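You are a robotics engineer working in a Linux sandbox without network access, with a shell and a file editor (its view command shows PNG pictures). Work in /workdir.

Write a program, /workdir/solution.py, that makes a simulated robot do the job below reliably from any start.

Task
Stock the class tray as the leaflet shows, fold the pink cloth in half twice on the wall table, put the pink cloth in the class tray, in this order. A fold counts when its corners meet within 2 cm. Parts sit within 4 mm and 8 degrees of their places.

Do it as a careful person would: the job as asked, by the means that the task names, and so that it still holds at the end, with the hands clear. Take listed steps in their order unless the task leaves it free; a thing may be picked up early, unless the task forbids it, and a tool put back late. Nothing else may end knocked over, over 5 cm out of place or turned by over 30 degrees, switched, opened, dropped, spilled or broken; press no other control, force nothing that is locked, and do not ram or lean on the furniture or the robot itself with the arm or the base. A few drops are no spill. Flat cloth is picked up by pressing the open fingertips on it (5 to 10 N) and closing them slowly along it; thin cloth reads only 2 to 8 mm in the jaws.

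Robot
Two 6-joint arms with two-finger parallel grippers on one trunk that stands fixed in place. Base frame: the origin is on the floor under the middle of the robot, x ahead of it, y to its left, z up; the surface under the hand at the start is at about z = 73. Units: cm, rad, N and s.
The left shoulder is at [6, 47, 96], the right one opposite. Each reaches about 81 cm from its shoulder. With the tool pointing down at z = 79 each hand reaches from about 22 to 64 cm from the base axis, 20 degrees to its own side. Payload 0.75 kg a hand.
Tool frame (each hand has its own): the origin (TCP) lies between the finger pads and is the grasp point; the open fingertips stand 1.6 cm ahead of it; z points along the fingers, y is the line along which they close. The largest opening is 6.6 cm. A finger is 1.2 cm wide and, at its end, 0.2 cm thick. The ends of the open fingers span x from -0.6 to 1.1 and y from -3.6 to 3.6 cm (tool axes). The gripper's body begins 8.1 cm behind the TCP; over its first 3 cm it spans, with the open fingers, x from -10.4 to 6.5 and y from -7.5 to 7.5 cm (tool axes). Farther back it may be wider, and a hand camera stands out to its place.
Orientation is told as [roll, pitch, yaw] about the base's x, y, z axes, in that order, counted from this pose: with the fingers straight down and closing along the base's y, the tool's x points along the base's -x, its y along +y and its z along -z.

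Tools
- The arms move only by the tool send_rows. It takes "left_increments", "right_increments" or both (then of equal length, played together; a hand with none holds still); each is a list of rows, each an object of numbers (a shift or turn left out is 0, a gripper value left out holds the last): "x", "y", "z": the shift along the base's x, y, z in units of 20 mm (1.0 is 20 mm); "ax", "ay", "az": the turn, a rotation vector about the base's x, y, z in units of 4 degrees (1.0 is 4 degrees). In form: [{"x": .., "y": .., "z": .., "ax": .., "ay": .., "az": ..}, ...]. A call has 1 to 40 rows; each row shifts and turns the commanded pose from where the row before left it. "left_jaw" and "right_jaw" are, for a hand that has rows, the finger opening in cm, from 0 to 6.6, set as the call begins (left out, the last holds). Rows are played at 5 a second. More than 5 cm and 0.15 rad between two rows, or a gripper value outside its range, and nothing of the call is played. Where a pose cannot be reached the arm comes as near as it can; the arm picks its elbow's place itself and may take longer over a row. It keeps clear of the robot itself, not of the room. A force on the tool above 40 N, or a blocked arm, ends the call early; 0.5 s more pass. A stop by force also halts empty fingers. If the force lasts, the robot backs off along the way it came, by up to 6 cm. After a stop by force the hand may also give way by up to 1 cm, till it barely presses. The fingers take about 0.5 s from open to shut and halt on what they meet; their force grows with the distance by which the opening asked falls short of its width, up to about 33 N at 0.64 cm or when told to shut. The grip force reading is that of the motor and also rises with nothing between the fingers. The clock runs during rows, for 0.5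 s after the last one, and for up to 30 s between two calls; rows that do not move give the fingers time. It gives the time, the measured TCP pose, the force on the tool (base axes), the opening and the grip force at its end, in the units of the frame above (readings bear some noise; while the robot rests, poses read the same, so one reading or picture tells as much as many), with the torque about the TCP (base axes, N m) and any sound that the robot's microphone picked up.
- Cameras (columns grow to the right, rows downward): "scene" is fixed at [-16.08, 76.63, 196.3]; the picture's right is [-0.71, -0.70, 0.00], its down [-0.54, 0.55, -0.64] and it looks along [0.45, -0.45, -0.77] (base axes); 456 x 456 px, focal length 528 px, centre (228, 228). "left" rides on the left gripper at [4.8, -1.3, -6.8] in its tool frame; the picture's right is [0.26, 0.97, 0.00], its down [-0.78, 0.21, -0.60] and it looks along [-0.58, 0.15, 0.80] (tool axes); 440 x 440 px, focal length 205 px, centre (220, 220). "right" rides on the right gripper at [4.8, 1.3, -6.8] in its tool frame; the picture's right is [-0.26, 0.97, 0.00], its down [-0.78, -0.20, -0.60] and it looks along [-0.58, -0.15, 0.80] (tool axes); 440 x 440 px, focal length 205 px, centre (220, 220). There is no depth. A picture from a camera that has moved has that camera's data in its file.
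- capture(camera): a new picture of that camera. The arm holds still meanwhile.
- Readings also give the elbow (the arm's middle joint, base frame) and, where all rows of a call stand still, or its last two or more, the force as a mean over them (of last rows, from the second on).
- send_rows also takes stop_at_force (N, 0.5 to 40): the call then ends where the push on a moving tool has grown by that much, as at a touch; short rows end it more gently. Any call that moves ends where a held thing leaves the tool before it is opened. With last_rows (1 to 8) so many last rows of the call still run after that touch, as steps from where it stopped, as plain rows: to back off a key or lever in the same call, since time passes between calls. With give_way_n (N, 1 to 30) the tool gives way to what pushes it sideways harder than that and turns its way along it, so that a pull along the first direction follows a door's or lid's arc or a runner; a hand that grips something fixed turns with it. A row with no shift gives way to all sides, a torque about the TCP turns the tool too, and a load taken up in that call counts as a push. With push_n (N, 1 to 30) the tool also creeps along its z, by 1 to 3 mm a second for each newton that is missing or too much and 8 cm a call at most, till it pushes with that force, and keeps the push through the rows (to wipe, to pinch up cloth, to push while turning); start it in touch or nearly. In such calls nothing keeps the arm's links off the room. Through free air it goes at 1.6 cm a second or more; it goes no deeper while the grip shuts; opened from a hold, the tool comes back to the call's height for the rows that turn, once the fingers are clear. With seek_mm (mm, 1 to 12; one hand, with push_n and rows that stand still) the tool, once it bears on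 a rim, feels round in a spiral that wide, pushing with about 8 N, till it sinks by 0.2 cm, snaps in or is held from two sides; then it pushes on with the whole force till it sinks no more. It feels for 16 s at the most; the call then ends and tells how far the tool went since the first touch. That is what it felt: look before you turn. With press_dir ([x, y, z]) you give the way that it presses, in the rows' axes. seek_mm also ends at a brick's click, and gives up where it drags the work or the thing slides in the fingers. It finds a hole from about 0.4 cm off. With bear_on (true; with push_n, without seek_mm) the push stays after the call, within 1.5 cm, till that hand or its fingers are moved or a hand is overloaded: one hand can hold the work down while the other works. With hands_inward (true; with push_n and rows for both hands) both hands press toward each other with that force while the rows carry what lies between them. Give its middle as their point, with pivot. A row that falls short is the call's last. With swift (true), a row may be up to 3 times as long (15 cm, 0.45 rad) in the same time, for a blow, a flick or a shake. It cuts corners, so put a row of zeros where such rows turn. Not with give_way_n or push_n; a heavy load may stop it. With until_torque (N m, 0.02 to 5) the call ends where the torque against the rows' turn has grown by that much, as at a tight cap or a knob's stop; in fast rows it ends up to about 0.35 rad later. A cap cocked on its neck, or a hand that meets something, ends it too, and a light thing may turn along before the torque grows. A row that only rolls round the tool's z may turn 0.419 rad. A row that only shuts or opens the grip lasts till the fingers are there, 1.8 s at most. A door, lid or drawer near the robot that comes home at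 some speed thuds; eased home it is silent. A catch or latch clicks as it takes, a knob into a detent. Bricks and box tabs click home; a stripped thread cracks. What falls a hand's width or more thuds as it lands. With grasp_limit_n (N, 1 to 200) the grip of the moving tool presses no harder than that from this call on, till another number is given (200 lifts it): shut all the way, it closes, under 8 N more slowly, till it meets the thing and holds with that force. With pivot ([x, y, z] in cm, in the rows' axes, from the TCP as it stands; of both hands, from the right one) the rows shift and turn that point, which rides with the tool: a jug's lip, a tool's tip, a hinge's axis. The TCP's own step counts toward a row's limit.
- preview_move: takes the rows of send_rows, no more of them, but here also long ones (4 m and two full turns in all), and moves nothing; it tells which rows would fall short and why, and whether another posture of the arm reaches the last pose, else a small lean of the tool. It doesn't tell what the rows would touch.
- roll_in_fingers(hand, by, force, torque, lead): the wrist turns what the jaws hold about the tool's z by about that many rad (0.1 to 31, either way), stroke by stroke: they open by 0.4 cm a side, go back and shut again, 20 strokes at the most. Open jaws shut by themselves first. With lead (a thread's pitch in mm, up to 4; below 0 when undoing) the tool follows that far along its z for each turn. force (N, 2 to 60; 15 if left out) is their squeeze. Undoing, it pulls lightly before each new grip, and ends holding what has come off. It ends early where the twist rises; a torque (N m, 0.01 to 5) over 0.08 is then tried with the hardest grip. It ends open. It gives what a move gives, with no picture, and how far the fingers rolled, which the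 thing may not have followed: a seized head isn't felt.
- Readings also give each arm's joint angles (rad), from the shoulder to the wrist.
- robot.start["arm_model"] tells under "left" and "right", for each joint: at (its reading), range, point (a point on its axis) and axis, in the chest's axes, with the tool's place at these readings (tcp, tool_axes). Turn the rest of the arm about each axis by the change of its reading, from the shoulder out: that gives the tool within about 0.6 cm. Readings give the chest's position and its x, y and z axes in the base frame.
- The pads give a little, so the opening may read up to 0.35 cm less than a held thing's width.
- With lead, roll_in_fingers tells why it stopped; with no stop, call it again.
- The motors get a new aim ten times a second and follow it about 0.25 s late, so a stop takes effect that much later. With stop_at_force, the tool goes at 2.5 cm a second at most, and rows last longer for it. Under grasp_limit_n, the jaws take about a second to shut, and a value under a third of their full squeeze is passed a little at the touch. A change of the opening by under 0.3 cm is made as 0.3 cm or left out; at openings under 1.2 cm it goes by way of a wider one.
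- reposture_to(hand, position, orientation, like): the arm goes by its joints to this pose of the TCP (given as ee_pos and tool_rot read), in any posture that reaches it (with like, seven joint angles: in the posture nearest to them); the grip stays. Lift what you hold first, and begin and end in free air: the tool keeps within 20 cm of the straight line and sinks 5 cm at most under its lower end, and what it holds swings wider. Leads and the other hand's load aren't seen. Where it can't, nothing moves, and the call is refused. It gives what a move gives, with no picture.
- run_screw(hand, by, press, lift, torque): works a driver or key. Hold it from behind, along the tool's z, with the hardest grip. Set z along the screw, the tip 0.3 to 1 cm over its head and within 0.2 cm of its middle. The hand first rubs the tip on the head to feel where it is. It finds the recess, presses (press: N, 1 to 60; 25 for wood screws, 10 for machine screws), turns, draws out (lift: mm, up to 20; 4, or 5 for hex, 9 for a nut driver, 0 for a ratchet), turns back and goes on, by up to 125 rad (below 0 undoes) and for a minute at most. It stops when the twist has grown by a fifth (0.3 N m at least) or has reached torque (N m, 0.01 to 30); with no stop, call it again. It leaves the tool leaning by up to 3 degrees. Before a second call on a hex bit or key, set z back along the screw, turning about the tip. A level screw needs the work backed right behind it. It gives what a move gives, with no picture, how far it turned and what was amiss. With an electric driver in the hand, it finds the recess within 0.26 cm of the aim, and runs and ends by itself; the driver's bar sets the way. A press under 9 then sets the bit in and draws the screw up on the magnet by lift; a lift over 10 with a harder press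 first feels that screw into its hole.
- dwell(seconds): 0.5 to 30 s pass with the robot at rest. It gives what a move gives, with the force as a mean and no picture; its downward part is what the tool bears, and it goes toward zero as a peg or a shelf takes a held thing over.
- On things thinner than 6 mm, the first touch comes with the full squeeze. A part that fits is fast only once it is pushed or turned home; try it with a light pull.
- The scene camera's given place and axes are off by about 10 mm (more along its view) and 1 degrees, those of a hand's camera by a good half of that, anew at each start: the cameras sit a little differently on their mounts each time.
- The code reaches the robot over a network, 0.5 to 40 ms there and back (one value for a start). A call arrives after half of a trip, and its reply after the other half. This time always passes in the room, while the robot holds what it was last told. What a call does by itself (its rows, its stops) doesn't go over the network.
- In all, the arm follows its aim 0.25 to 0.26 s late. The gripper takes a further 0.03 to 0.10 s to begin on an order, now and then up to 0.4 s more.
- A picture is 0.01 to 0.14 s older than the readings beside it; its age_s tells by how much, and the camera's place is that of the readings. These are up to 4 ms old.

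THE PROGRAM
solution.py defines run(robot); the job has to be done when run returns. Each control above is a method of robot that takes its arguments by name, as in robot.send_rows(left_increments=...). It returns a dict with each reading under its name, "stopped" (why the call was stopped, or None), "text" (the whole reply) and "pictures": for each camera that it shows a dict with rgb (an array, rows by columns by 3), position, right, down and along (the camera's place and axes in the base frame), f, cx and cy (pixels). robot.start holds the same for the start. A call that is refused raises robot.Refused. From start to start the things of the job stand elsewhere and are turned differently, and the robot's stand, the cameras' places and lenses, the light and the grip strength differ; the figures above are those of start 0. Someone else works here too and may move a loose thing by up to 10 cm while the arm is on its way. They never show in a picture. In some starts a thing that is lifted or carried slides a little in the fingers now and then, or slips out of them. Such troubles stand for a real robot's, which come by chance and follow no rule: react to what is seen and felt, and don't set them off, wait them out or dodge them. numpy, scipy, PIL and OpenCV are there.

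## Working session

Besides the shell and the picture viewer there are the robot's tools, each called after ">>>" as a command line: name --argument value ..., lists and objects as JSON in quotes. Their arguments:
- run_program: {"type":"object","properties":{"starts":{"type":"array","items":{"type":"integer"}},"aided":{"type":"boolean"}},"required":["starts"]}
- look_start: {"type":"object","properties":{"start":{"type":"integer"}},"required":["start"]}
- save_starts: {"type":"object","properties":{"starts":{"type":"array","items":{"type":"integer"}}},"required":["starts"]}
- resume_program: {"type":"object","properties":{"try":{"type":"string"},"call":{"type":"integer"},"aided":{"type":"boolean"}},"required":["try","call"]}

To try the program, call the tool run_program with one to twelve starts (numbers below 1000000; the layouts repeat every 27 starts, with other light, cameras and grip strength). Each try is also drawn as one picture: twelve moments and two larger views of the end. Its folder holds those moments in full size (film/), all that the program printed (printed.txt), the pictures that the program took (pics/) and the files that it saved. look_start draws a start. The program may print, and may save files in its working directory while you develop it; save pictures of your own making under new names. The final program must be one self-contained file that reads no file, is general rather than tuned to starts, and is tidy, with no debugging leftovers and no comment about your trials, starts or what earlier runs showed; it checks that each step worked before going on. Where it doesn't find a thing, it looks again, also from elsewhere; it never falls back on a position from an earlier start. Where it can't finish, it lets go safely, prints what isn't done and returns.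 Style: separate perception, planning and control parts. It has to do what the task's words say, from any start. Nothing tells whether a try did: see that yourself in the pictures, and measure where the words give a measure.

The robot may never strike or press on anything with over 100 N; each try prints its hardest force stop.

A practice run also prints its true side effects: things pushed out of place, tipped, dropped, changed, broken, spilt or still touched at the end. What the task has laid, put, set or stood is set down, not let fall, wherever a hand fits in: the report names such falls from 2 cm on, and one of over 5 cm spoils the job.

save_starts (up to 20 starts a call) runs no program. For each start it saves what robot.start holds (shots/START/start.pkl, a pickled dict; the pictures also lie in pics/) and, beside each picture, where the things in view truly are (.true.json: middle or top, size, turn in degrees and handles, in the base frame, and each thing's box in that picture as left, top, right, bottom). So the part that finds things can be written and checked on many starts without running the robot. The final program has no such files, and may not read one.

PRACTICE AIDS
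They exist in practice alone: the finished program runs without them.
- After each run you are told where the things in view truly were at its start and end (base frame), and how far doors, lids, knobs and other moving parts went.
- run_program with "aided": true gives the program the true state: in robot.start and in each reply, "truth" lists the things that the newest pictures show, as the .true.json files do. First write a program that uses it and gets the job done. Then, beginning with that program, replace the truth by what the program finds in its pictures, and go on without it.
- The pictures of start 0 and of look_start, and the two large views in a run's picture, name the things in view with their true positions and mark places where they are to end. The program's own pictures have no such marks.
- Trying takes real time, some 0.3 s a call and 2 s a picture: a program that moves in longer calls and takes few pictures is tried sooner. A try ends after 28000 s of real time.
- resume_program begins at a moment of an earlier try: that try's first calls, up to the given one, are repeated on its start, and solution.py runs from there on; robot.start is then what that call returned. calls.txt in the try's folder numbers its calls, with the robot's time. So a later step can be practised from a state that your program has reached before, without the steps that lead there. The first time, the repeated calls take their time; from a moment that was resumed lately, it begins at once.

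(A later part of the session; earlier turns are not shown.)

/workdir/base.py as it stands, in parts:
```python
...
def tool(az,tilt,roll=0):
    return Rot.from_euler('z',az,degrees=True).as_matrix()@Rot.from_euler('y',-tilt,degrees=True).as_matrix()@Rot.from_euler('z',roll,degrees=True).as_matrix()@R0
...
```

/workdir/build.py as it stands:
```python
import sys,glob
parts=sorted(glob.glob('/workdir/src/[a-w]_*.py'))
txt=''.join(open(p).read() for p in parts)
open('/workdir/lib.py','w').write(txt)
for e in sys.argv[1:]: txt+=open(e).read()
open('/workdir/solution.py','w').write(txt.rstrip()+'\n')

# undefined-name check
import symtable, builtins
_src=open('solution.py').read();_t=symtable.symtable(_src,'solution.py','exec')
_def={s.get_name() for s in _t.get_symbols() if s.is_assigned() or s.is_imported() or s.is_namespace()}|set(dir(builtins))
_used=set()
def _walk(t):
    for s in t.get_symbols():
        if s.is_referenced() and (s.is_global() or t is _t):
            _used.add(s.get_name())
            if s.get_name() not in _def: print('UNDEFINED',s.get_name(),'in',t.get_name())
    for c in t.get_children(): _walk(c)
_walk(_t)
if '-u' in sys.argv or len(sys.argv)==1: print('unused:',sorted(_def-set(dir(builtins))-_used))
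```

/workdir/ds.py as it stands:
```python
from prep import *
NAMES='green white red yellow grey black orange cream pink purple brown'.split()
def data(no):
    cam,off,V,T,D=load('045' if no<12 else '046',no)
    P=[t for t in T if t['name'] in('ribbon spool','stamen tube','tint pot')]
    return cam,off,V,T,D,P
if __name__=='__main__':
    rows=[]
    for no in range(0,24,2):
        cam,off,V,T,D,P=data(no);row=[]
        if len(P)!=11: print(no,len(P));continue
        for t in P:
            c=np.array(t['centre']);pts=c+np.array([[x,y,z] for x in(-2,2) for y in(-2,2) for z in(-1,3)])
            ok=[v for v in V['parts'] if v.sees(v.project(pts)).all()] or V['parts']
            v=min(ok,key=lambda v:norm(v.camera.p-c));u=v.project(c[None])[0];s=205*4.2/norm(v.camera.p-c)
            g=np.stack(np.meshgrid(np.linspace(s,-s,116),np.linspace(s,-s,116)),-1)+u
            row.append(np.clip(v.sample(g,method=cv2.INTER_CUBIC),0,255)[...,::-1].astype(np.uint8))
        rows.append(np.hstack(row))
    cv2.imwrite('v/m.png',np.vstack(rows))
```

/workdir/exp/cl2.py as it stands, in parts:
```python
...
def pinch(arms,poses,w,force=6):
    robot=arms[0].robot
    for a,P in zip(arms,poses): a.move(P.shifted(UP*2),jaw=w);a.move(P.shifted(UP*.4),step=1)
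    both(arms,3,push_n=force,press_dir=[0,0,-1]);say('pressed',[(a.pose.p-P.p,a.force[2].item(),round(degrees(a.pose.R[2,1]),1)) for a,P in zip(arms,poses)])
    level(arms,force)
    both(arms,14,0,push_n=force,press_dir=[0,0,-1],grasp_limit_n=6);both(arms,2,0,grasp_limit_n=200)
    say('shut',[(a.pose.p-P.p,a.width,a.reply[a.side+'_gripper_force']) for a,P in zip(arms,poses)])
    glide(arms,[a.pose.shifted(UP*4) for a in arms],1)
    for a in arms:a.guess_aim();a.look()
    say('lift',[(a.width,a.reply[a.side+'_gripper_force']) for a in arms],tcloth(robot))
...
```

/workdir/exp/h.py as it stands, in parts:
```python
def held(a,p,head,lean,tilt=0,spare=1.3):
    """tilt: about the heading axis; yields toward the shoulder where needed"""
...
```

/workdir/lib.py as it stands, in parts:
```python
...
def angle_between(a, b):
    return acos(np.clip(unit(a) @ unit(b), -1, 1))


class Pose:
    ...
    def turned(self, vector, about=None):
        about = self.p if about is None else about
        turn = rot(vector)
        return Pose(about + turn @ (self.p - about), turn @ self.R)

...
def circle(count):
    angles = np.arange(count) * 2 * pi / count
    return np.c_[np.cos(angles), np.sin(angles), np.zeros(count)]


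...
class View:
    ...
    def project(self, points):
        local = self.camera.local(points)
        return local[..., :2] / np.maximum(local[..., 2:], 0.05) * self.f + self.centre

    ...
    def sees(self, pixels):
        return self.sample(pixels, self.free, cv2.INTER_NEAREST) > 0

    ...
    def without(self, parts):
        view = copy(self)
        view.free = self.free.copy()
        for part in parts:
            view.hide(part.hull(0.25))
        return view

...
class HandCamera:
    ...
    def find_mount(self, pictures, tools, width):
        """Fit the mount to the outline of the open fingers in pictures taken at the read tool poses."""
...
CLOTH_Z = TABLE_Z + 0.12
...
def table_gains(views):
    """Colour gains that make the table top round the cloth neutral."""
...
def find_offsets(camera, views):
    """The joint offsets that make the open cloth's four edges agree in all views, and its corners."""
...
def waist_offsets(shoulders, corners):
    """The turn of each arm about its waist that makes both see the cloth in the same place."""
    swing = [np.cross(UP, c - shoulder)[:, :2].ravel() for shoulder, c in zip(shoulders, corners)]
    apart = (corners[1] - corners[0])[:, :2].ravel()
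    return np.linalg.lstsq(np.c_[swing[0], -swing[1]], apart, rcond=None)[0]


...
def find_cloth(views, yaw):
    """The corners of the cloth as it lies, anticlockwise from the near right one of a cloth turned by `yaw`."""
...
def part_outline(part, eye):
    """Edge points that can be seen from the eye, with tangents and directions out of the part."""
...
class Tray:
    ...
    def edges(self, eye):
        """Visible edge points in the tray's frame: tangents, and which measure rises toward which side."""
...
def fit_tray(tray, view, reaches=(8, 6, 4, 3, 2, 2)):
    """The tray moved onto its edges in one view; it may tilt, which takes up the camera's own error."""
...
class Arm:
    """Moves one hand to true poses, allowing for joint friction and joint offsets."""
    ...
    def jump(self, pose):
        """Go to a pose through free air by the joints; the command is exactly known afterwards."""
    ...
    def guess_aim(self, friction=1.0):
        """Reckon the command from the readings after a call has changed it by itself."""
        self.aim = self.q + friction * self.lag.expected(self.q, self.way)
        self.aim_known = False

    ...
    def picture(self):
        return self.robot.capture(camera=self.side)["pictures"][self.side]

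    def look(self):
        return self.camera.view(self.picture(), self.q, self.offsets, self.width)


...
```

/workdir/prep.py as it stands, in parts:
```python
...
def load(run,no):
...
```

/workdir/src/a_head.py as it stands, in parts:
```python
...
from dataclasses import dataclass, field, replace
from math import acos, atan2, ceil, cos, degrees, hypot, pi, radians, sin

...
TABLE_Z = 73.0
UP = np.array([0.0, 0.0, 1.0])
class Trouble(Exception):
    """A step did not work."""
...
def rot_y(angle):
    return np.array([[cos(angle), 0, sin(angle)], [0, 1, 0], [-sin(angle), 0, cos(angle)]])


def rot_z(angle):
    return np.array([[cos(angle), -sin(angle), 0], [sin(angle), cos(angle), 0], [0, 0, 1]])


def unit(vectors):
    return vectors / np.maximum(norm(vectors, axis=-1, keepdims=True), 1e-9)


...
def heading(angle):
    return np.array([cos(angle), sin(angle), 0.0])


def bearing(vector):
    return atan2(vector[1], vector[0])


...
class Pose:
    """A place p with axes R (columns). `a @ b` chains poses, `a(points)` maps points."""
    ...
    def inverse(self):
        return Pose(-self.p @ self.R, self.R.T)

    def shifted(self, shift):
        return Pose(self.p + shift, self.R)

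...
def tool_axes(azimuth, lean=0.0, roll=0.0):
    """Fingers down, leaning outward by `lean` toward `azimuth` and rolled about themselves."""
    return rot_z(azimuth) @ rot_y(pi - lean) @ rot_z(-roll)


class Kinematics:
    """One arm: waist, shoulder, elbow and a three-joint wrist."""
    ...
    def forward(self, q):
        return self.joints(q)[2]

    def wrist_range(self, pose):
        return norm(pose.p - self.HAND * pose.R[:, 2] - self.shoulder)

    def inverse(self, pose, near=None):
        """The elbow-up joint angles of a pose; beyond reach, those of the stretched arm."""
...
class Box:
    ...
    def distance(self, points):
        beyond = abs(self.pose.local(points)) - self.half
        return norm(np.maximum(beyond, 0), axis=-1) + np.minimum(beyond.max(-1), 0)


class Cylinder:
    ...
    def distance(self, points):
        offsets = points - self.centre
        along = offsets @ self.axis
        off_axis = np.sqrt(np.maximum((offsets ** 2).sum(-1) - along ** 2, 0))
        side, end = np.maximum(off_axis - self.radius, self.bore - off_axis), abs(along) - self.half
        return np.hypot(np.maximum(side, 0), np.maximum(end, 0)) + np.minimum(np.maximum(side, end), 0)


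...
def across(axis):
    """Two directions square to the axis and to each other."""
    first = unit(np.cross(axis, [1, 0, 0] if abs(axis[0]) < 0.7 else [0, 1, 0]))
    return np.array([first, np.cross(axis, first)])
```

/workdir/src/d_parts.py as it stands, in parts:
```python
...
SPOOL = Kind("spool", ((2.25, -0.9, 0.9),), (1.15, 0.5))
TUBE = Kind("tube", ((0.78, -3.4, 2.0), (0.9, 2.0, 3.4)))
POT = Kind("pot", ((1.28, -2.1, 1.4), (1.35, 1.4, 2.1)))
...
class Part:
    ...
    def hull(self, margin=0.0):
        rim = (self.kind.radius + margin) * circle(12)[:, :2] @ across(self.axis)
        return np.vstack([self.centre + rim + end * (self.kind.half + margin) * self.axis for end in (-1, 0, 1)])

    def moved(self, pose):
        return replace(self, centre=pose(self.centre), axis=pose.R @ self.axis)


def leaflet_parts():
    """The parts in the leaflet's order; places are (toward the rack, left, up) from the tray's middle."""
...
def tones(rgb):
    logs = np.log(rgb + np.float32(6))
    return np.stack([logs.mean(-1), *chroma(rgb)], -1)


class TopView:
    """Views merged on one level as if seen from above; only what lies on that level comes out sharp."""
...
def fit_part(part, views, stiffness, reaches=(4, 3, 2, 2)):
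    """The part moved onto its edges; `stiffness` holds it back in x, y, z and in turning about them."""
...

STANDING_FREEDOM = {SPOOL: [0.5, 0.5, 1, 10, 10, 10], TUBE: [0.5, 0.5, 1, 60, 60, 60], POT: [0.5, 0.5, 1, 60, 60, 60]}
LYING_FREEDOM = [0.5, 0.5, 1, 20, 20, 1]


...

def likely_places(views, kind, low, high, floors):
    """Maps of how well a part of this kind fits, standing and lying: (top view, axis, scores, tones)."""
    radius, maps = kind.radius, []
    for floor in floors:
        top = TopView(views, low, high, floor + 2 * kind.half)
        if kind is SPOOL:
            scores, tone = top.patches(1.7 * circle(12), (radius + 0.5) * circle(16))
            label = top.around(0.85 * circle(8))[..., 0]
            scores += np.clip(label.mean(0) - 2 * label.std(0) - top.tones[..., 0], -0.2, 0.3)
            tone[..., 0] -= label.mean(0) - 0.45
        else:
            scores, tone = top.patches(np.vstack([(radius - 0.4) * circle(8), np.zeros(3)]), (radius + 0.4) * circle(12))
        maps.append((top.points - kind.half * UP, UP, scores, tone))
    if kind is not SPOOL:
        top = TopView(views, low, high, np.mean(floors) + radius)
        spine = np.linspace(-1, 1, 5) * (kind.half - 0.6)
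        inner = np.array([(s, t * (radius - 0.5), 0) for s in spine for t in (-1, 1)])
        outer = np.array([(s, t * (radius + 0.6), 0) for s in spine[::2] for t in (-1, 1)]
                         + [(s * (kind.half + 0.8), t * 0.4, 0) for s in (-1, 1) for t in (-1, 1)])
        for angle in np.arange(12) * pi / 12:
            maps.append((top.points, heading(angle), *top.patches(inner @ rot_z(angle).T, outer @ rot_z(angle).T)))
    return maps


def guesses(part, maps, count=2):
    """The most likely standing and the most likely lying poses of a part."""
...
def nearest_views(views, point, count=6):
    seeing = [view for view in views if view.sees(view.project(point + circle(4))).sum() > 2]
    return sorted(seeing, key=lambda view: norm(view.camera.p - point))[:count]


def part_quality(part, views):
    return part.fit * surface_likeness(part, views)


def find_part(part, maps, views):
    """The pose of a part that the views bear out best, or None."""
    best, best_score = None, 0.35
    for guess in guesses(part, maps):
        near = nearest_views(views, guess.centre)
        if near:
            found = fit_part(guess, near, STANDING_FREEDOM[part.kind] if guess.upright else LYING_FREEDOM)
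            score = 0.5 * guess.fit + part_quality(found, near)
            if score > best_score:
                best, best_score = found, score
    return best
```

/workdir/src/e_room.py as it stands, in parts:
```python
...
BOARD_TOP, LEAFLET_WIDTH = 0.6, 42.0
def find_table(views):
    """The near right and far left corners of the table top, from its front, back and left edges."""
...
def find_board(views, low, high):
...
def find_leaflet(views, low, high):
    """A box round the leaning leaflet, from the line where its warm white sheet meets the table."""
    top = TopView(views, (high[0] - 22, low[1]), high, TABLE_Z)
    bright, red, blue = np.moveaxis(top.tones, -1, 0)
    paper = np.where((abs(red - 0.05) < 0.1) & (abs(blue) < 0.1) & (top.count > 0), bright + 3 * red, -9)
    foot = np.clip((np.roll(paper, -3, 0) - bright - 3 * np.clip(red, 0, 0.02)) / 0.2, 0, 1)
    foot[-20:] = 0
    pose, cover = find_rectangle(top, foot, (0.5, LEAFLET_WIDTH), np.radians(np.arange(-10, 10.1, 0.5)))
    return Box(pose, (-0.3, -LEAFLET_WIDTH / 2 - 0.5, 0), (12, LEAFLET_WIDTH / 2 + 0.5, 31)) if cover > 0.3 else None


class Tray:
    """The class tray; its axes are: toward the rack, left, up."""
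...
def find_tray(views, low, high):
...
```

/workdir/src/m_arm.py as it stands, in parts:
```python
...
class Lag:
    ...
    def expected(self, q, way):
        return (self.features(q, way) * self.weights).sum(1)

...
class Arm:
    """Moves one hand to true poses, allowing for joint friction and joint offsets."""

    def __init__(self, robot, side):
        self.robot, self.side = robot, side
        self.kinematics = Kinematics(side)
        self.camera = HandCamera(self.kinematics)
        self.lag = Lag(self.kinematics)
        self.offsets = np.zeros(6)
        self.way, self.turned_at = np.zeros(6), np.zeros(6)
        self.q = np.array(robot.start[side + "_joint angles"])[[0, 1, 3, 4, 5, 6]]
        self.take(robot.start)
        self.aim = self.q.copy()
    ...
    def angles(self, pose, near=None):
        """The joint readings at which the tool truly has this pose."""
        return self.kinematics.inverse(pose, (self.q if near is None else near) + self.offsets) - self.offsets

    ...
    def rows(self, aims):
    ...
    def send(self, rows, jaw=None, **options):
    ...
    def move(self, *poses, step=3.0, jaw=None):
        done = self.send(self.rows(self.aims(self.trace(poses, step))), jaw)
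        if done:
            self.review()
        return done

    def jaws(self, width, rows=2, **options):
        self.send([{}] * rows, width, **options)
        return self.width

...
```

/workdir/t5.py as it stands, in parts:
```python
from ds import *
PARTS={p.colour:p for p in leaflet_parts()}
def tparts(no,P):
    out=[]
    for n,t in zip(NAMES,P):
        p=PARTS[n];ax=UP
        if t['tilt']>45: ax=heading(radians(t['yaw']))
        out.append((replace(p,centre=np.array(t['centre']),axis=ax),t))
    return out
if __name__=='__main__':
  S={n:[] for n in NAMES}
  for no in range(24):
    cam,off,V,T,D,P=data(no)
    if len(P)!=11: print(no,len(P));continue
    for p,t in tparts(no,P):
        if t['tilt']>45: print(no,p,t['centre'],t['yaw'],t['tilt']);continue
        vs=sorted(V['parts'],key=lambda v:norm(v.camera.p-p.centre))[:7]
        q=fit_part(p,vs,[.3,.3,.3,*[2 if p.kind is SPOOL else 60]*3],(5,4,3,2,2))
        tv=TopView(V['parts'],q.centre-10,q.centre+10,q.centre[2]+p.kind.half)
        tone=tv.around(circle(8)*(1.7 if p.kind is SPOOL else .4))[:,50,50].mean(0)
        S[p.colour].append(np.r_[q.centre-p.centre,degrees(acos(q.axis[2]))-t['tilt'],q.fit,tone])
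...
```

```bash
cd /workdir && python - <<'E'
s=open('src/e_room.py').read()
s=s.replace('''    return Box(pose, (-0.3, -LEAFLET_WIDTH / 2 - 0.5, 0), (12, LEAFLET_WIDTH / 2 + 0.5, 31)) if cover > 0.3 else None
''','''    if cover < 0.3:
        return None
    half = LEAFLET_WIDTH / 2 + 1.0
    return Box(Pose(pose.p, pose.R @ rot_y(radians(15))), (-0.4, -half, 0), (12, half, 32))
''')
open('src/e_room.py','w').write(s)
s=open('src/m_arm.py').read()
s=s.replace('''    def jaws(self''','''    def settle(self, pose, tolerance=0.03, tries=4, point=np.zeros(3)):
        """Nudge each joint across its friction until a point of the tool is where the pose has it."""
        for _ in range(tries):
            if norm(self.pose(point) - pose(point)) < tolerance:
                break
            miss = self.angles(pose) - self.q
            miss *= abs(miss) > self.FINEST
            way = np.where(miss != 0, np.sign(miss), self.way)
            aim = self.aim + miss + 0.85 * (self.lag.expected(self.q, way) - self.lag.expected(self.q, self.way))
            self.way = way
            if not self.send(self.rows([aim]) + [{}]):
                return False
        return True

    def jaws(self''')
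s=s.replace('''allowing for joint friction and joint offsets."""
''','''allowing for joint friction and joint offsets."""

    FINEST = np.radians([0.012, 0.012, 0.02, 0.05, 0.04, 0.15])
''')
open('src/m_arm.py','w').write(s)
E
cat > src/h_plan.py <<'E'
# ======================================================================================
# Planning: grasps, places and routes
# ======================================================================================

PAD = np.array([0.29, 0.0, 0.9])
TRAVEL_Z = TABLE_Z + 8.7
GRIP_HEIGHT = {SPOOL: -0.1, TUBE: 2.2, POT: 0.8}
BEST_PITCH = {SPOOL: radians(20), TUBE: radians(35), POT: radians(30)}


def grid(xs, ys, zs):
    return np.stack(np.meshgrid(xs, ys, zs), -1).reshape(-1, 3)


@lru_cache
def hand_points(opening):
    """Points on the gripper, in its frame."""
    fingers = [grid(np.linspace(-0.5 - 0.3 * back, 1.05 + 0.17 * back, 4),
                    np.outer([-1, 1], opening / 2 + np.array([0, 0.3 + 0.41 * back])).ravel(), [1.6 - back])
               for back in (0, 0.5, 1, 1.5, 2, 2.6, 3.3, 4, 5, 6, 7, 8.3)]
    return np.vstack([*fingers,
                      grid([-2.6, 0, 2.6], np.linspace(-7.5, 7.5, 11), [-8.1, -11.1]),
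                      grid([-10.4, -8, -5.5], [-2.5, 0, 2.5], [-8.1, -10.5, -13]),
                      grid([3.5, 5, 6.5], [-3, -1, 1, 3], [-6.5, -8.1, -10.5]),
                      grid([-4, 4], [-4, 0, 4], [-14, -17, -20, -23])])


class Room:
    """All that is known of the table and of what stands on it."""

    def __init__(self, low, high, board, leaflet):
        self.low, self.high, self.board, self.leaflet = low, high, board, leaflet
        self.tray = self.cloth = None
        self.parts, self.stocked = {}, []

    def seated(self, part):
        return replace(part, centre=self.tray.pose(part.place + part.kind.half * UP), axis=self.tray.pose.R[:, 2])

    def things(self, skip=None):
        loose = [part for part in self.parts.values() if skip is None or part.colour != skip.colour]
        return loose + [self.seated(part) for part in self.stocked]

    def floors(self):
        table = Box(Pose([0, 0, 0]), self.low - 5 * UP, self.high)
        return [table] + [thing.solids()[0] for thing in (self.board, self.tray) if thing]

    def obstacles(self, skip=None):
        origin = Pose([0, 0, 0])
        solids = [Box(origin, (self.high[0] - 0.3, -99, 0), (120, 99, 200)), Box(origin, (-30, -40, 0), (17, 40, 83))]
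        solids += [self.leaflet] if self.leaflet else []
        solids += [solid for thing in (self.board, self.tray) if thing for solid in thing.solids()[1:]]
        return solids + [solid for part in self.things(skip) for solid in part.solids()]


def distances(solids, points):
    low, high = points.min(0), points.max(0)
    near = [s for s in solids if norm(s.centre - np.clip(s.centre, low, high)) < s.size + 3]
    return np.min([s.distance(points) for s in near] + [np.full(len(points), 9.0)], 0)


def clearance(pose, opening, obstacles, floors=()):
    """The room round the hand, less an allowance that grows with the distance from the fingertips."""
    local = hand_points(opening)
    points, allowance = pose(local), 0.06 * (1.6 - local[:, 2])
    room = (distances(obstacles, points) - allowance).min()
    return -1.0 if floors and (distances(floors, points) - allowance).min() < 0 else room


def posture_cost(kinematics, pose):
    """How awkward a pose and the lift from it are for the arm; infinite if out of reach."""
    if pose.R[2, 2] > -0.55 or abs(pose.R[2, 1]) > 0.36:
        return np.inf
    span = max(kinematics.wrist_range(pose), kinematics.wrist_range(pose.shifted(9 * UP)))
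    if span > 59.7:
        return np.inf
    q = kinematics.inverse(pose)
    spare = np.minimum(q - kinematics.LOW, kinematics.HIGH - q)
    if spare.min() < 0.04 or q[4] < 0.1:
        return np.inf
    return (0.15 * max(span - 57, 0) ** 2 + 8 * np.maximum(0.3 - spare, 0).max() + 4 * max(0.4 - q[4], 0)
            + 0.5 * q[3] ** 2 + 0.1 * q[5] ** 2 + 8 * pose.R[2, 1] ** 2)


def crowding_cost(room):
    return np.inf if room < 0.05 else 6 * max(1.2 - room, 0) ** 3


def axis_frame(axis):
    first, second = across(axis)
    return np.c_[first, second, axis]


def spins(part):
    """Frames with z along the part's axis; for a lying part, only those whose x is about vertical."""
    if part.upright:
        return [axis_frame(part.axis) @ rot_z(a) for a in np.radians(np.arange(0, 360, 10))]
    side = unit(np.cross(UP, part.axis))
    level = np.c_[np.cross(side, part.axis), side, part.axis]
    return [level @ rot_z(a) for a in np.radians([-20, -10, 0, 10, 20, 160, 170, 180, 190, 200])]


Move = namedtuple("Move", "cost pose opening", defaults=(np.inf, None, 0.0))


def best_move(moves):
    return min(moves, key=lambda move: move.cost, default=Move())


def plan_grasp(kinematics, room, part, pitch):
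    """The best way to take a part with the fingers at this angle to its axis."""
    obstacles, floors, kind, moves = room.obstacles(part), room.floors(), part.kind, []
    height = GRIP_HEIGHT[kind] if abs(pitch) < 1.0 else 0.0
    for frame in spins(part):
        axes = frame @ tool_axes(0, pitch)
        pose = Pose(part.centre + height * part.axis - axes @ PAD, axes)
        cost = posture_cost(kinematics, pose)
        if cost == np.inf:
            continue
        for spare in (2.1, 1.2):
            opening = 2 * kind.radius + spare
            tips = np.vstack([pose(hand_points(width)[:16]) for width in (opening, 2 * kind.radius)])
            rise = max((0.3 if part.upright else 0.12) - distances(floors, tips).min(), 0)
            lifted = pose.shifted(rise * unit(UP - axes[2, 1] * axes[:, 1]))
            bite = (lifted(hand_points(0)[:16]) - part.centre)[:, 2].min() - (0.4 if part.upright else -0.2) * min(kind.half, 1)
            if bite < 0 or (part.upright and kind is not SPOOL):
                gap = clearance(lifted, opening, obstacles, floors)
                moves.append(Move(cost + crowding_cost(gap) + 0.8 * (2.1 - spare) + rise, lifted, opening))
    return best_move(moves)


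def holding_poses(held, goal):
    """Tool poses that bring a held part (given in the tool's frame) to the goal."""
    frame = axis_frame(held.axis)
    if not goal.upright:
        side = unit(np.cross(held.axis, np.cross([0, 1, 0], held.axis)))
        frame = np.c_[np.cross(side, held.axis), side, held.axis]
    return [Pose(goal.centre - spin @ frame.T @ held.centre, spin @ frame.T) for spin in spins(goal)]


def plan_release(kinematics, room, held, goals, heights=(0.0,)):
    """The best pose for letting go at one of the goals (cost, part); the part may be let go a little high."""
    obstacles, moves = room.obstacles(held), []
    floors = [Box(floor.pose.shifted(-0.25 * UP), -floor.half, floor.half) for floor in room.floors()]
    for goal_cost, goal in goals:
        for pose in holding_poses(held, goal):
            cost = goal_cost + posture_cost(kinematics, pose)
            for height, spare in product(heights, (2.1, 0.8)) if cost < np.inf else ():
                opening, raised = 2 * held.kind.radius + spare, pose.shifted(height * UP)
                gap = clearance(raised, opening, obstacles, floors)
                moves.append(Move(cost + crowding_cost(gap) + 2 * height + 0.3 * (2.1 - spare), raised, opening))
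    return best_move(moves)


def release_heights(part):
    return (0.0, 0.5, 1.0, 1.4) if part.kind is SPOOL else (0.0,)


def plan_carry(kinematics, room, part, goals, heights=(0.0,)):
    """The grasp that suits both where the part is and where it is to go."""
    moves = []
    for pitch in np.radians(np.arange(-20, 51, 5) if part.upright else np.arange(40, 141, 10)):
        grasp = plan_grasp(kinematics, room, part, pitch)
        cost = grasp.cost + 3 * (pitch - BEST_PITCH[part.kind]) ** 2 * part.upright
        if cost < best_move(moves).cost:
            release = plan_release(kinematics, room, part.moved(grasp.pose.inverse()), goals, heights)
            moves.append(grasp._replace(cost=cost + release.cost))
    return best_move(moves)


def relay_goals(part, spot):
    """Standing on the spot, or else lying there, best with the cap toward the robot."""
    goals = [(0.0, replace(part, centre=spot + part.kind.half * UP, axis=UP))]
    if not part.upright:
        goals += [(10 + 2 * turn ** 2, replace(part, centre=spot + part.kind.radius * UP, axis=heading(pi + turn)))
                  for turn in np.radians(np.arange(-180, 180, 20))]
    return goals


def raised(pose, load=None):
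    """The pose, lifted until the hand and its load are above all that stands on the table."""
    points = hand_points(6.6) if load is None else np.vstack([hand_points(6.6), load.hull()])
    return pose.shifted(max(TRAVEL_Z - pose(points)[:, 2].min(), 0) * UP)


def plan_route(kinematics, room, start, goal, load=None):
    """Poses from above the start to above the goal, swung by the joints and drawn in where needed."""
    ends = [raised(start, load), raised(goal, load)]
    first, last = (kinematics.inverse(pose) for pose in ends)
    count = max(2, ceil(abs(last - first).max() / 0.15))
    obstacles, routes = room.obstacles(load), []
    for inward in (0, 5, 10, 16):
        route = []
        for share in np.arange(1, count) / count:
            pose = kinematics.forward(first + share * (last - first))
            pull = inward * min(1, 3 * share, 3 - 3 * share) * unit((kinematics.shoulder - pose.p) * [1, 1, 0])
            route.append(raised(pose.shifted(pull), load))
        routes.append((min(min(clearance(pose, 6.6, obstacles) for pose in route), 1.0) - 0.01 * inward, route))
    return [ends[0], *max(routes, key=lambda route: route[0])[1], ends[1]]


E
sed -i 's/^from math import acos/from functools import lru_cache\nfrom itertools import product\nfrom math import acos/' src/a_head.py
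cat >> src/d_parts.py <<'E'
def with_cap_found(part, views):
    """A lying part, turned end for end if its wider end is then better matched."""
    ends = [fit_part(replace(part, axis=way * part.axis), views, LYING_FREEDOM, (3, 2, 2)) for way in (1, -1)]
    return max(ends, key=lambda end: end.fit)


E
python build.py >/dev/null; cat > t10.py <<'E'
from t5 import *
import time
KL,KR=Kinematics('left'),Kinematics('right')
def desc(K,m):
    if m.pose is None or m.cost==np.inf: return 'NONE'
    z=m.pose.R[:,2];return f"{m.cost:.1f} lean{degrees(acos(-z[2])):.0f} az{degrees(bearing(z)):.0f} o{m.opening:.1f}"
for no in (map(int,sys.argv[1:]) if sys.argv[1:] else range(24)):
    cam,off,V,T,D,P=data(no);views=V['parts']+V['cloth']
    g=lambda n,k:([t for d in D for t in d['truth'] if t['name']==n and k in t]+[{k:[0,0,0]}])[0]
    lo,hi=find_table(views);room=Room(lo,hi,find_board(views,lo,hi),find_leaflet(views,lo,hi))
    tt=g('class tray','centre');room.tray=Tray(Pose([*tt['centre'][:2],73],rot_z(radians(tt['yaw']+90))))
    M={k:likely_places(views,k,lo+[0,60,0],hi,(73,73.6)) for k in(SPOOL,TUBE,POT)}
    for p in leaflet_parts():
        f=find_part(p,M[p.kind],views)
        if f is None: print('lost',p);continue
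        room.parts[p.colour]=f if f.upright else with_cap_found(f,nearest_views(views,f.centre,3))
    spot=np.array([max(39,np.array(g('pink cloth','corners')['corners'])[:,0].min()+4),0,73.15]);t0=time.time();line=[];worst=0
    for p in leaflet_parts():
        if p.colour not in room.parts: continue
        f=room.parts[p.colour];m=plan_carry(KL,room,f,relay_goals(f,spot))
        if m.cost>3: line.append(f"L {f.colour}{'' if f.upright else '(L)'} {f.centre[:2].round(0)} {desc(KL,m)}")
        f=relay_goals(f,spot)[0][1];room.parts[p.colour]=f
        m=plan_carry(KR,room,f,[(0,room.seated(f))],release_heights(f))
        if m.cost<np.inf:
            r=plan_release(KR,room,f.moved(m.pose.inverse()),[(0,room.seated(f))],release_heights(f));h=(r.pose(f.moved(m.pose.inverse()).centre)-room.seated(f).centre)[2]
        if m.cost>4 or len(sys.argv)>1: line.append(f"R {f.colour} {desc(KR,m)}"+(f" -> {desc(KR,r)} h{h:.1f}" if m.cost<np.inf else ''))
        del room.parts[p.colour];room.stocked.append(p)
    print(no,f'{time.time()-t0:.0f}s',' | '.join(line))
E
OMP_NUM_THREADS=1 python t10.py 0 6 23
```

```text
0 13s R purple 0.9 lean30 az70 o4.8 -> 0.7 lean30 az30 o4.8 h0.0 | R brown 1.6 lean25 az50 o4.8 -> 1.6 lean25 az50 o4.8 h0.0 | R green 10.6 lean30 az30 o6.6 -> 9.8 lean30 az50 o5.3 h1.4 | R white 5.6 lean20 az50 o6.6 -> 5.4 lean20 az50 o5.3 h1.4 | R red 3.8 lean30 az30 o6.6 -> 3.1 lean30 az50 o6.6 h0.5 | R yellow 1.8 lean25 az50 o6.6 -> 1.4 lean25 az30 o6.6 h0.5 | R grey 1.6 lean30 az30 o6.6 -> 0.9 lean30 az40 o6.6 h0.0 | R black 0.1 lean30 az60 o3.9 -> 0.0 lean30 az20 o3.9 h0.0 | R orange 0.1 lean30 az60 o3.9 -> 0.1 lean30 az30 o3.9 h0.0 | R cream 0.2 lean30 az60 o3.9 -> 0.1 lean30 az30 o3.9 h0.0 | R pink 0.2 lean25 az50 o3.9 -> 0.1 lean25 az30 o3.9 h0.0
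6 23s R purple 0.7 lean15 az50 o4.8 -> 0.5 lean15 az-30 o4.8 h0.0 | R brown 1.1 lean20 az50 o4.8 -> 1.0 lean20 az-120 o4.8 h0.0 | R green 5.2 lean20 az50 o6.6 -> 4.9 lean20 az-120 o5.3 h1.4 | R white 5.1 lean25 az50 o6.6 -> 4.8 lean25 az130 o5.3 h1.4 | R red 1.7 lean15 az50 o6.6 -> 1.4 lean15 az-40 o6.6 h0.5 | L yellow [69. 36.] 9.1 lean51 az-59 o5.7 | R yellow 1.5 lean15 az50 o6.6 -> 1.3 lean15 az50 o6.6 h0.5 | R grey 0.4 lean15 az50 o6.6 -> 0.2 lean15 az-30 o6.6 h0.0 | R black 0.4 lean15 az50 o3.9 -> 0.0 lean15 az10 o3.9 h0.0 | L orange(L) [66. 32.] 14.4 lean31 az-17 o3.0 | R orange 0.6 lean20 az50 o3.9 -> 0.3 lean20 az-30 o3.9 h0.0 | R cream 0.5 lean15 az50 o3.9 -> 0.2 lean15 az60 o3.9 h0.0 | R pink 0.5 lean15 az50 o3.9 -> 0.1 lean15 az60 o3.9 h0.0
23 10s R purple 2.5 lean40 az100 o4.8 -> 1.6 lean40 az30 o4.8 h0.0 | R brown 4.6 lean35 az30 o4.8 -> 4.1 lean35 az50 o3.5 h0.0 | R green NONE | R white 7.3 lean30 az70 o6.6 -> 6.7 lean30 az50 o5.3 h1.4 | R red 8.8 lean50 az10 o6.6 -> 6.0 lean50 az10 o5.3 h0.0 | L yellow [75. 47.] 7.3 lean36 az-19 o6.6 | R yellow 2.8 lean30 az70 o6.6 -> 2.3 lean30 az30 o6.6 h0.5 | R grey 5.1 lean45 az10 o6.6 -> 3.0 lean45 az40 o6.6 h0.0 | R black 0.7 lean35 az30 o3.9 -> 0.3 lean35 az30 o3.9 h0.0 | R orange 0.1 lean30 az50 o3.9 -> 0.0 lean30 az30 o3.9 h0.0 | R cream 0.1 lean30 az50 o3.9 -> 0.1 lean30 az30 o3.9 h0.0 | R pink 0.1 lean30 az50 o3.9 -> 0.1 lean30 az30 o3.9 h0.0
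```

```bash
cd /workdir && sed -i 's/return (0.0, 0.5, 1.0, 1.4) if/return (0.0, 0.6, 1.2, 1.7, 2.4) if/' src/h_plan.py && python - <<'E'
s=open('src/d_parts.py').read()
a=s.index('def find_part');b=s.index('def with_cap_found')
s=s[:a]+'''def find_part(part, maps, views):
    """The pose of a part that the views bear out best, or None."""
    best, best_score = None, 0.35
    for guess in guesses(part, maps):
        near = nearest_views(views, guess.centre)
        if near:
            reach = max(4, round(0.4 * near[0].f / norm(near[0].camera.p - guess.centre)))
            found = fit_part(guess, near, freedom(guess), (reach, 4, 3, 2, 2))
            score = 0.5 * guess.fit + part_quality(found, near)
            if score > best_score:
                best, best_score = found, score
    return best if best is None or best.upright else with_cap_found(best, nearest_views(views, best.centre, 3))


def refit_part(part, view, radius):
    """A part that should lie within the radius of where it is thought to be, fitted anew in one view."""
    floor = part.centre[2] - (part.kind.half if part.upright else part.kind.radius)
    maps = [m for m in likely_places([view], part.kind, part.centre - radius, part.centre + radius, [floor], not part.upright)
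            if m[1] @ part.axis > 0.95 or m[1] @ part.axis < -0.95]
    starts = [part] + [replace(part, centre=guess.centre) for guess in guesses(part, maps)]
    scale = view.f / norm(view.camera.p - part.centre)
    reaches = [max(2, round(reach * scale)) for reach in (0.5, 0.35, 0.25, 0.15, 0, 0)]
    best = max((fit_part(start, [view], freedom(part), reaches) for start in starts), key=lambda p: part_quality(p, [view]))
    return best if part_quality(best, [view]) > 0.2 else None


def refit_held(held, view, reaches=(8, 6, 4, 3, 2, 2)):
    """A part between the fingers, fitted anew; both are in the tool's frame."""
    inner = copy(view)
    inner.camera = view.tool.inverse() @ view.camera
    return fit_part(held, [inner], [1.5, 3, 1.5, 40, 10, 40], reaches)


'''+s[b:]
s=s.replace('''STANDING_FREEDOM = {SPOOL: [0.5, 0.5, 1, 10, 10, 10], TUBE: [0.5, 0.5, 1, 60, 60, 60], POT: [0.5, 0.5, 1, 60, 60, 60]}
LYING_FREEDOM = [0.5, 0.5, 1, 20, 20, 1]
''','''def freedom(part):
    """How stiffly a resting part is held to its guess while it is fitted."""
    if not part.upright:
        return [0.5, 0.5, 2, 20, 20, 1]
    return [0.5, 0.5, 2] + [10 if part.kind is SPOOL else 60] * 3
''').replace("views, LYING_FREEDOM,","views, freedom(part),")
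s=s.replace("def likely_places(views, kind, low, high, floors):","def likely_places(views, kind, low, high, floors, lying=True):").replace("    if kind is not SPOOL:\n        top =","    if lying and kind is not SPOOL:\n        top =")
open('src/d_parts.py','w').write(s)
E
cat > src/p_job.py <<'E'
# ======================================================================================
# The job: getting to know the room
# ======================================================================================

# Looks for the left hand: x, y, z, then turn from the radial direction, lean and roll in degrees.
CLOTH_LOOKS = [(32, 14, 100, 0, 0, 20), (36, 4, 102, 0, 10, 55), (42, -2, 100, 0, 25, 20), (45, 0, 96, 35, 25, -35),
               (40, 8, 90, -30, 10, 70), (38, 12, 90, 0, -10, -20), (28, 20, 88, 0, 25, 0)]
PART_LOOKS = [(35, 30, 95, 15, -15, 0), (35, 48, 95, -17, -15, 0), (44, 54, 94, -25, -20, 0), (44, 39, 94, -3, -20, 0),
              (44, 24, 94, 16, -20, 0), (54, 24, 94, 10, -5, 0), (54, 39, 94, -5, -5, 0), (54, 54, 94, -23, -5, 0),
              (60, 50, 92, -18, 10, 0), (60, 34, 92, -2, 10, 0)]
TRAY_LOOKS = [(36, 32, 100, 0, 0, 15), (48, 32, 98, 0, -10, 25)]
PARKING = (36, 42, 98, 0, 0, 0)


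def look_pose(arm, x, y, z, turn, lean, roll):
    """A pose given for the left hand; the right one takes its mirror image."""
    side = -arm.kinematics.sign
    place = np.array([x, side * y, z])
    azimuth = bearing(place - arm.kinematics.shoulder) + side * radians(turn)
    return Pose(place, tool_axes(azimuth, radians(lean), side * radians(roll)))


class Station:
    """The two arms and what they know of the room."""

    def __init__(self, robot):
        self.robot = robot
        self.left, self.right = self.arms = Arm(robot, "left"), Arm(robot, "right")
        self.room = None

    def travel(self, arm, goal, load=None, jaw=None):
        """Go through free air to above the goal, once the other hand is out of the way."""
        for other in self.arms:
            if other is not arm and norm(other.pose.p - goal.p) < 40 and abs(other.pose.p[1]) < 25:
                self.park(other)
        route = plan_route(arm.kinematics, self.room, arm.pose, goal, load) if self.room else [goal]
        if jaw is not None and route[0].p[2] > arm.pose.p[2] + 0.5 and not arm.move(route[0]):
            raise Trouble(f"the {arm.side} hand met something")
        if not arm.move(*route, step=3.5 if load else 4.5, jaw=jaw):
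            raise Trouble(f"the {arm.side} hand was stopped on its way")

    def park(self, arm):
        self.travel(arm, look_pose(arm, *PARKING))

    def looks(self, arm, places):
        views = []
        for place in places:
            self.travel(arm, look_pose(arm, *place), jaw=6.6)
            views.append(arm.look())
        return views

    def calibrate(self, arm):
        """Find the hand camera's mount and the arm's joint offsets; gives the views and the cloth's corners."""
        shots = []
        for place in CLOTH_LOOKS:
            self.travel(arm, look_pose(arm, *place), jaw=6.6)
            shots.append((arm.picture(), arm.read, arm.q))
        self.park(arm)
        camera = arm.camera
        camera.find_mount([shot[0] for shot in shots], [shot[1] for shot in shots], arm.width)
        camera.gains = table_gains([camera.view(picture, q, arm.offsets, arm.width) for picture, _, q in shots])
        views = [camera.view(picture, q, arm.offsets, arm.width) for picture, _, q in shots]
        arm.offsets, corners, _ = find_offsets(camera, views)
        return views, corners

    def get_to_know_room(self):
        for arm in self.arms:
            arm.jump(look_pose(arm, *PARKING))
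        views, corners = map(list, zip(*[self.calibrate(arm) for arm in self.arms]))
        corners[1] = min((np.roll(corners[1], k, 0) for k in range(4)), key=lambda c: norm(c - corners[0]))
        turns = waist_offsets([arm.kinematics.shoulder for arm in self.arms], corners)
        for arm, turn, own in zip(self.arms, turns, views):
            arm.offsets[0] = turn * arm.kinematics.sign
            for view in own:
                arm.camera.place(view, arm.offsets)
        cloth_views = views[0] + views[1]
        tray_views = self.looks(self.right, TRAY_LOOKS)
        part_views = self.looks(self.left, PART_LOOKS) + views[0]
        low, high = find_table(part_views)
        self.room = room = Room(low, high, find_board(part_views, low, high), find_leaflet(cloth_views + part_views[:7], low, high))
        room.tray = find_tray(tray_views, low, high)
        room.cloth = find_cloth(cloth_views, 0.0)
        room.spots = flat_spots(cloth_views, room.cloth)
        self.search(leaflet_parts(), part_views, low + [0, 55, 0], high)

    def search(self, parts, views, low, high):
        floors = (TABLE_Z, TABLE_Z + BOARD_TOP)
        maps = {kind: likely_places(views, kind, low - 1, high + 1, floors) for kind in {part.kind for part in parts}}
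        for part in parts:
            found = find_part(part, maps[part.kind], views)
            if found:
                self.room.parts[part.colour] = found


E
cat >> src/e_room.py <<'E'
def flat_spots(views, corners):
    """Points well inside the open cloth, each with a measure of how creased the cloth is round it."""
    top = TopView(views, corners.min(0), corners.max(0), CLOTH_Z)
    bright = top.tones[..., 0]
    creases = abs(cv2.GaussianBlur(bright, (0, 0), 2) - cv2.GaussianBlur(bright, (0, 0), 8))
    creases = cv2.blur(creases, (25, 25))[::5, ::5].ravel()
    points = top.points[::5, ::5].reshape(-1, 3)
    inside = inset(points, corners) > 3.5
    return points[inside], creases[inside]


E
python - <<'E'
s=open('src/a_head.py').read()
s+='''def inset(points, corners):
    """How far points lie inside the anticlockwise corners."""
    inward = np.cross(UP, unit(np.roll(corners, -1, 0) - corners))
    return ((points[:, None] - corners) * inward).sum(2).min(1)


'''
open('src/a_head.py','w').write(s)
s=open('src/h_plan.py').read()
s=s.replace("self.tray = self.cloth = None","self.tray = self.cloth = self.spots = None")
s=s.replace('''def relay_goals(''','''def relay_spot(room, shoulders, part):
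    """A smooth, free spot on the cloth that both hands reach."""
    points, creases = room.spots
    span = np.max([norm((points - shoulder)[:, :2], axis=1) for shoulder in shoulders], 0)
    room_round = distances(room.obstacles(part), points + UP)
    return points[np.argmin(span + 500 * creases + 3 * np.maximum(7 - room_round, 0))]


def relay_goals(''')
open('src/h_plan.py','w').write(s)
E
python build.py > /dev/null;cat > t11.py <<'E'
from t5 import *
for no in range(24):
    cam,off,V,T,D,P=data(no);c=find_cloth(V['cloth'],0.);pts,cr=flat_spots(V['cloth'],c)
    room=Room(np.array([20,-50,73.]),np.array([80,50,73.]),None,None);room.spots=pts,cr
    s=relay_spot(room,[Kinematics(k).shoulder for k in('left','right')],None)
    ey=unit(c[3]-c[0]);print(no,s[:2].round(1),'from left',((c[3]-s)@ey).round(1),'inset',inset(s[None],c).round(1),np.percentile(cr,[10,50,95]).round(4))
E
OMP_NUM_THREADS=1 python t11.py
```

```text
0 [39.   0.3] from left 19.1 inset [3.9] [0.0032 0.0048 0.0159]
1 [41.5  0.3] from left 19.8 inset [3.9] [0.003  0.0048 0.0151]
2 [38.5  0.6] from left 25.3 inset [4.6] [0.0025 0.0044 0.0105]
3 [35.9 -0. ] from left 19.6 inset [4.1] [0.0034 0.0061 0.0191]
4 [39.1 -0.5] from left 25.2 inset [5.] [0.0025 0.0044 0.0132]
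5 [38.8 -0.2] from left 28.2 inset [4.9] [0.003  0.0047 0.0136]
6 [36.6  0. ] from left 18.2 inset [5.] [0.0034 0.0054 0.0179]
7 [35.7  0.1] from left 26.4 inset [6.7] [0.0033 0.0053 0.0177]
8 [35.  -2.5] from left 15.5 inset [4.2] [0.0029 0.0049 0.0231]
9 [38.8 -0.4] from left 18.1 inset [5.9] [0.0029 0.0044 0.0123]
10 [41.  -3.3] from left 15.2 inset [4.3] [0.0029 0.0045 0.022 ]
11 [34.5 -0. ] from left 24.7 inset [3.8] [0.0036 0.0062 0.0166]
12 [34.  0.] from left 16.5 inset [4.6] [0.0036 0.006  0.0281]
13 [32.8 -2.8] from left 16.6 inset [3.8] [0.0038 0.0067 0.0292]
14 [40.6 -0.2] from left 23.3 inset [3.8] [0.0025 0.0042 0.0161]
15 [40.7  0.5] from left 17.6 inset [4.5] [0.0027 0.0044 0.0164]
16 [41.1 -0.3] from left 23.1 inset [4.] [0.0025 0.0039 0.0181]
17 [39.5  0.1] from left 17.7 inset [4.5] [0.0034 0.0051 0.0145]
18 [38.3 -0.3] from left 20.2 inset [4.3] [0.0029 0.0045 0.0183]
19 [31.7  0.3] from left 27.7 inset [3.8] [0.0035 0.0063 0.0151]
20 [39.3  0.3] from left 16.1 inset [4.4] [0.0028 0.0042 0.0186]
21 [35.3 -0.5] from left 19.7 inset [4.2] [0.0034 0.0065 0.0214]
22 [34.9 -0.6] from left 26.4 inset [3.9] [0.0032 0.0058 0.0142]
23 [41.2 -0.3] from left 28.3 inset [4.] [0.0028 0.005  0.0533]
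```

```bash
cd /workdir && cat > src/q_stock.py <<'E'
# ======================================================================================
# The job: stocking the tray
# ======================================================================================

class Stocker:
    """Brings the parts to the tray; the left hand passes them to the right one by way of the cloth."""

    def __init__(self, station):
        self.station, self.room = station, station.room
        self.left, self.right = station.arms

    def stock(self, part):
        for _ in range(8):
            try:
                if self.advance(part):
                    return
            except Trouble as trouble:
                say('TROUBLE', part, trouble)  #D
                raise  #D

    def advance(self, part):
        """Take the part one step nearer to its place; true once it sits there."""
        room, found = self.room, self.room.parts[part.colour]
        if found.upright:
            grasp = plan_carry(self.right.kinematics, room, found, [(0, room.seated(part))], release_heights(part))
            if grasp.pose:
                self.insert(self.pick(self.right, found, grasp))
                return True
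        goals = relay_goals(found, relay_spot(room, [arm.kinematics.shoulder for arm in self.station.arms], found))
        arm, grasp = min(((arm, plan_carry(arm.kinematics, room, found, goals)) for arm in self.station.arms),
                         key=lambda choice: choice[1].cost)
        if grasp.pose is None:
            raise Trouble(f"no hand can get at the {part}")
        self.put_down(arm, self.pick(arm, found, grasp), goals)
        return False

    def sight(self, arm, part, radius):
        seen = refit_part(part, arm.look(), radius)
        dbg(arm, 'sight', seen or part)  #D
        if seen is None:
            raise Trouble(f"the {part} is not where it was")
        return seen

    def pick(self, arm, part, grasp):
        """Take a part and lift it a little; gives the part in the tool's frame."""
        say('pick', arm.side, part, part.centre, desc(grasp))  #D
        self.station.travel(arm, grasp.pose, jaw=6.6)
        seen = self.sight(arm, part, 3.0)
        arm.move(grasp.pose.shifted(seen.centre - part.centre + 3.0 * UP), step=2.0)
        seen = self.sight(arm, seen, 1.5)
        pose = grasp.pose.shifted(seen.centre - part.centre)
        if grasp.opening < 6.5:
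            arm.jaws(grasp.opening, 1)
        arm.move(pose, step=1.2)
        arm.settle(pose, 0.15, 2)
        say('  at', arm.pose.p - pose.p)  #D
        arm.jaws(0.0, 4)
        say('  width', arm.width, arm.reply[arm.side + '_gripper_force'])  #D
        if abs(arm.width - 2 * part.kind.radius + 0.2) > 0.45:
            raise Trouble(f"the fingers missed the {part}")
        held = seen.moved(arm.pose.inverse())
        held = replace(held, centre=held.centre * [1, 0, 1], axis=unit(held.axis * [1, 0, 1]))
        del self.room.parts[part.colour]
        arm.move(arm.pose.shifted(3 * UP), step=1.2)
        return held

    def feel(self, arm, held, view):
        found = refit_held(held, view)
        dbg(arm, 'held', found.moved(view.tool), found.centre - held.centre, degrees(angle_between(found.axis, held.axis)), found.centre)  #D
        return found if found.fit > 0.3 else held

    def put_down(self, arm, held, goals):
        release = plan_release(arm.kinematics, self.room, held, goals)
        goal = held.moved(release.pose)
        self.station.travel(arm, release.pose, held)
        arm.move(release.pose.shifted(2.5 * UP), step=2.0)
        held = self.feel(arm, held, arm.look())
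        pose = min(holding_poses(held, goal), key=lambda p: p.gap(release.pose)[1])
        arm.move(pose.shifted(0.8 * UP), step=1.0)
        arm.move(pose.shifted(-0.15 * UP), step=0.4)
        say('  down', arm.pose.p - pose.p, arm.force)  #D
        arm.jaws(release.opening, 3)
        self.room.parts[held.colour] = held.moved(arm.pose)
        arm.move(raised(arm.pose), step=2.0)

    def insert(self, held):
        arm, room = self.right, self.room
        release = plan_release(arm.kinematics, room, held, [(0, room.seated(held))], release_heights(held))
        say('insert', held, desc(release))  #D
        self.station.travel(arm, release.pose, held)
        mouth = {SPOOL: Tray.PEG_TOP, TUBE: 2.89, POT: 1.8}[held.kind]
        last = (release.pose(held.foot) - room.tray.pose.p)[2]
        hover = 1.5
        for k in range(6):
            view = arm.look()
            held = self.feel(arm, held, view)
            tray = fit_tray(room.tray, view.without([*room.things(), held.moved(view.tool)]),
                            (20, 14, 10, 8, 6, 4, 3, 2, 2) if k == 0 else (6, 4, 3, 2, 2))
            if tray.fit > 0.4:
                room.tray = tray
            tray = room.tray.pose
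            now = held.moved(arm.pose)
            miss = tray.local(now.foot) - [*held.place[:2], mouth]
            say('  miss', miss, 'tilt', np.degrees(now.axis @ tray.R[:, :2]), 'tray', room.tray.fit)  #D
            dbgtray(arm, room.tray)  #D
            if k >= 2 and norm(miss[:2]) < 0.05:
                break
            upright = arm.pose.turned(np.cross(now.axis, tray.R[:, 2]), now.foot)
            pose = upright.shifted(tray([*held.place[:2], mouth + hover]) - now.foot)
            if k < 2:
                arm.move(pose, step=1.5)
            arm.settle(pose, 0.03 if k else 0.1, 3, held.foot)
            hover = 0.5
        start = arm.pose.shifted(-tray.R @ miss)
        pose = start.shifted(-0.6 * tray.R[:, 2])
        arm.move(pose, step=0.3)
        lag = tray.local(arm.pose(held.foot)) - tray.local(pose(held.foot))
        say('  entered', lag, arm.force)  #D
        if lag[2] > 0.25:
            arm.send([{}] * 3, push_n=5, seek_mm=4, press_dir=[0, 0, -1])
            arm.guess_aim(0)
            say('  seek', tray.local(arm.pose(held.foot)) - [*held.place[:2], mouth], arm.reply['text'][:300].replace('\n', ' '))  #D
            start = start.shifted((arm.pose.p - start.p) * [1, 1, 0])
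        pose = start.shifted((last + 0.1 - mouth) * tray.R[:, 2])
        arm.move(pose, step=0.6)
        say('  home', arm.pose.p - pose.p, arm.force)  #D
        arm.jaws(release.opening, 3)
        room.stocked.append(held)
        arm.move(raised(arm.pose), step=1.5)
        arm.look(); dbg(arm, 'seated', room.seated(held))  #D


E
cat > exp/dbg.py <<'E'
import pickle,os,time
np.set_printoptions(precision=2,suppress=True,linewidth=170)
OUT=open('out.txt','w');G={}
def say(*a): print(*[f'{x:.2f}' if isinstance(x,float) else x for x in a],file=OUT,flush=True)
class Rec:
    def __init__(s,robot): s.r=robot; s.start=robot.start; s.Refused=robot.Refused; s.truth=robot.start.get('truth'); s.n=0; G['r']=s; s.t=0
    def __getattr__(s,name):
        def call(**k):
            r=getattr(s.r,name)(**k); s.n+=1
            if name=='capture': s.truth=r.get('truth')
            else:
                s.t=r.get('t',s.t)
                if r.get('stopped'): say('STOP',s.n,r['stopped'][:200])
            return r
        return call
_look=Arm.look
def look(s):
    G['v']=v=_look(s);G['im']=None;return v
Arm.look=look
def canvas():
    if G.get('im') is None: G['im']=cv2.resize(np.clip(G['v'].rgb,0,255).astype(np.uint8)[...,::-1],None,fx=2,fy=2,interpolation=cv2.INTER_CUBIC)
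    return G['im']
def dots(pts,col):
    v=G['v'];u=v.project(pts);im=canvas()
    for p in u[v.sees(u)]: cv2.circle(im,tuple(np.round((p*2+.5)*4).astype(int).tolist()),5,col,-1,cv2.LINE_AA,2)
    cv2.imwrite(f"d{G['r'].n:04d}.jpg",im[::-1,::-1],[cv2.IMWRITE_JPEG_QUALITY,92])
def dbg(arm,tag,part,*more):
    v=G['v'];dots(part_outline(part,v.camera.p)[0],(0,255,0))
    T=[t for t in G['r'].truth or [] if part.kind.name in t['name']]
    t=min(T,key=lambda t:norm(t['centre']-part.centre),default=None)
    say(' ',G['r'].n,tag,part.centre,f'fit {part.fit:.2f}',*more,*(('true-est',t['centre']-part.centre,t['tilt']) if t else ()))
    pickle.dump(dict(rgb=v.rgb.astype(np.float16),cam=(v.camera.p,v.camera.R),tool=(v.tool.p,v.tool.R),free=v.free,f=v.f,part=(part.colour,part.centre,part.axis),tag=tag),open(f"v{G['r'].n:04d}.pkl",'wb'))
def dbgtray(arm,tray): dots(tray.pose(tray.edges(tray.pose.local(G['v'].camera.p))[0]),(0,0,255))
def desc(m):
    if m.pose is None: return 'NONE'
    z=m.pose.R[:,2];return f"cost {m.cost:.1f} lean {degrees(acos(-z[2])):.0f} az {degrees(bearing(z)):.0f} open {m.opening:.1f}"
def run(robot):
    robot=Rec(robot);t0=time.time()
    try: go(robot)
    except Exception:
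        import traceback;say(traceback.format_exc()[-700:])
    say('end',robot.n,robot.t,time.time()-t0,time.process_time())
E
cat > exp/s1.py <<'E'
def go(robot):
    st=Station(robot);st.get_to_know_room();r=st.room
    say('room',robot.n,r.low,r.tray and r.tray.fit,len(r.parts),np.degrees(st.left.offsets),np.degrees(st.right.offsets))
    S=Stocker(st);P=leaflet_parts()
    for i in (0,2,7,10): S.stock(P[i])
E
python build.py exp/dbg.py exp/s1.py
```

```text
(no output)
```

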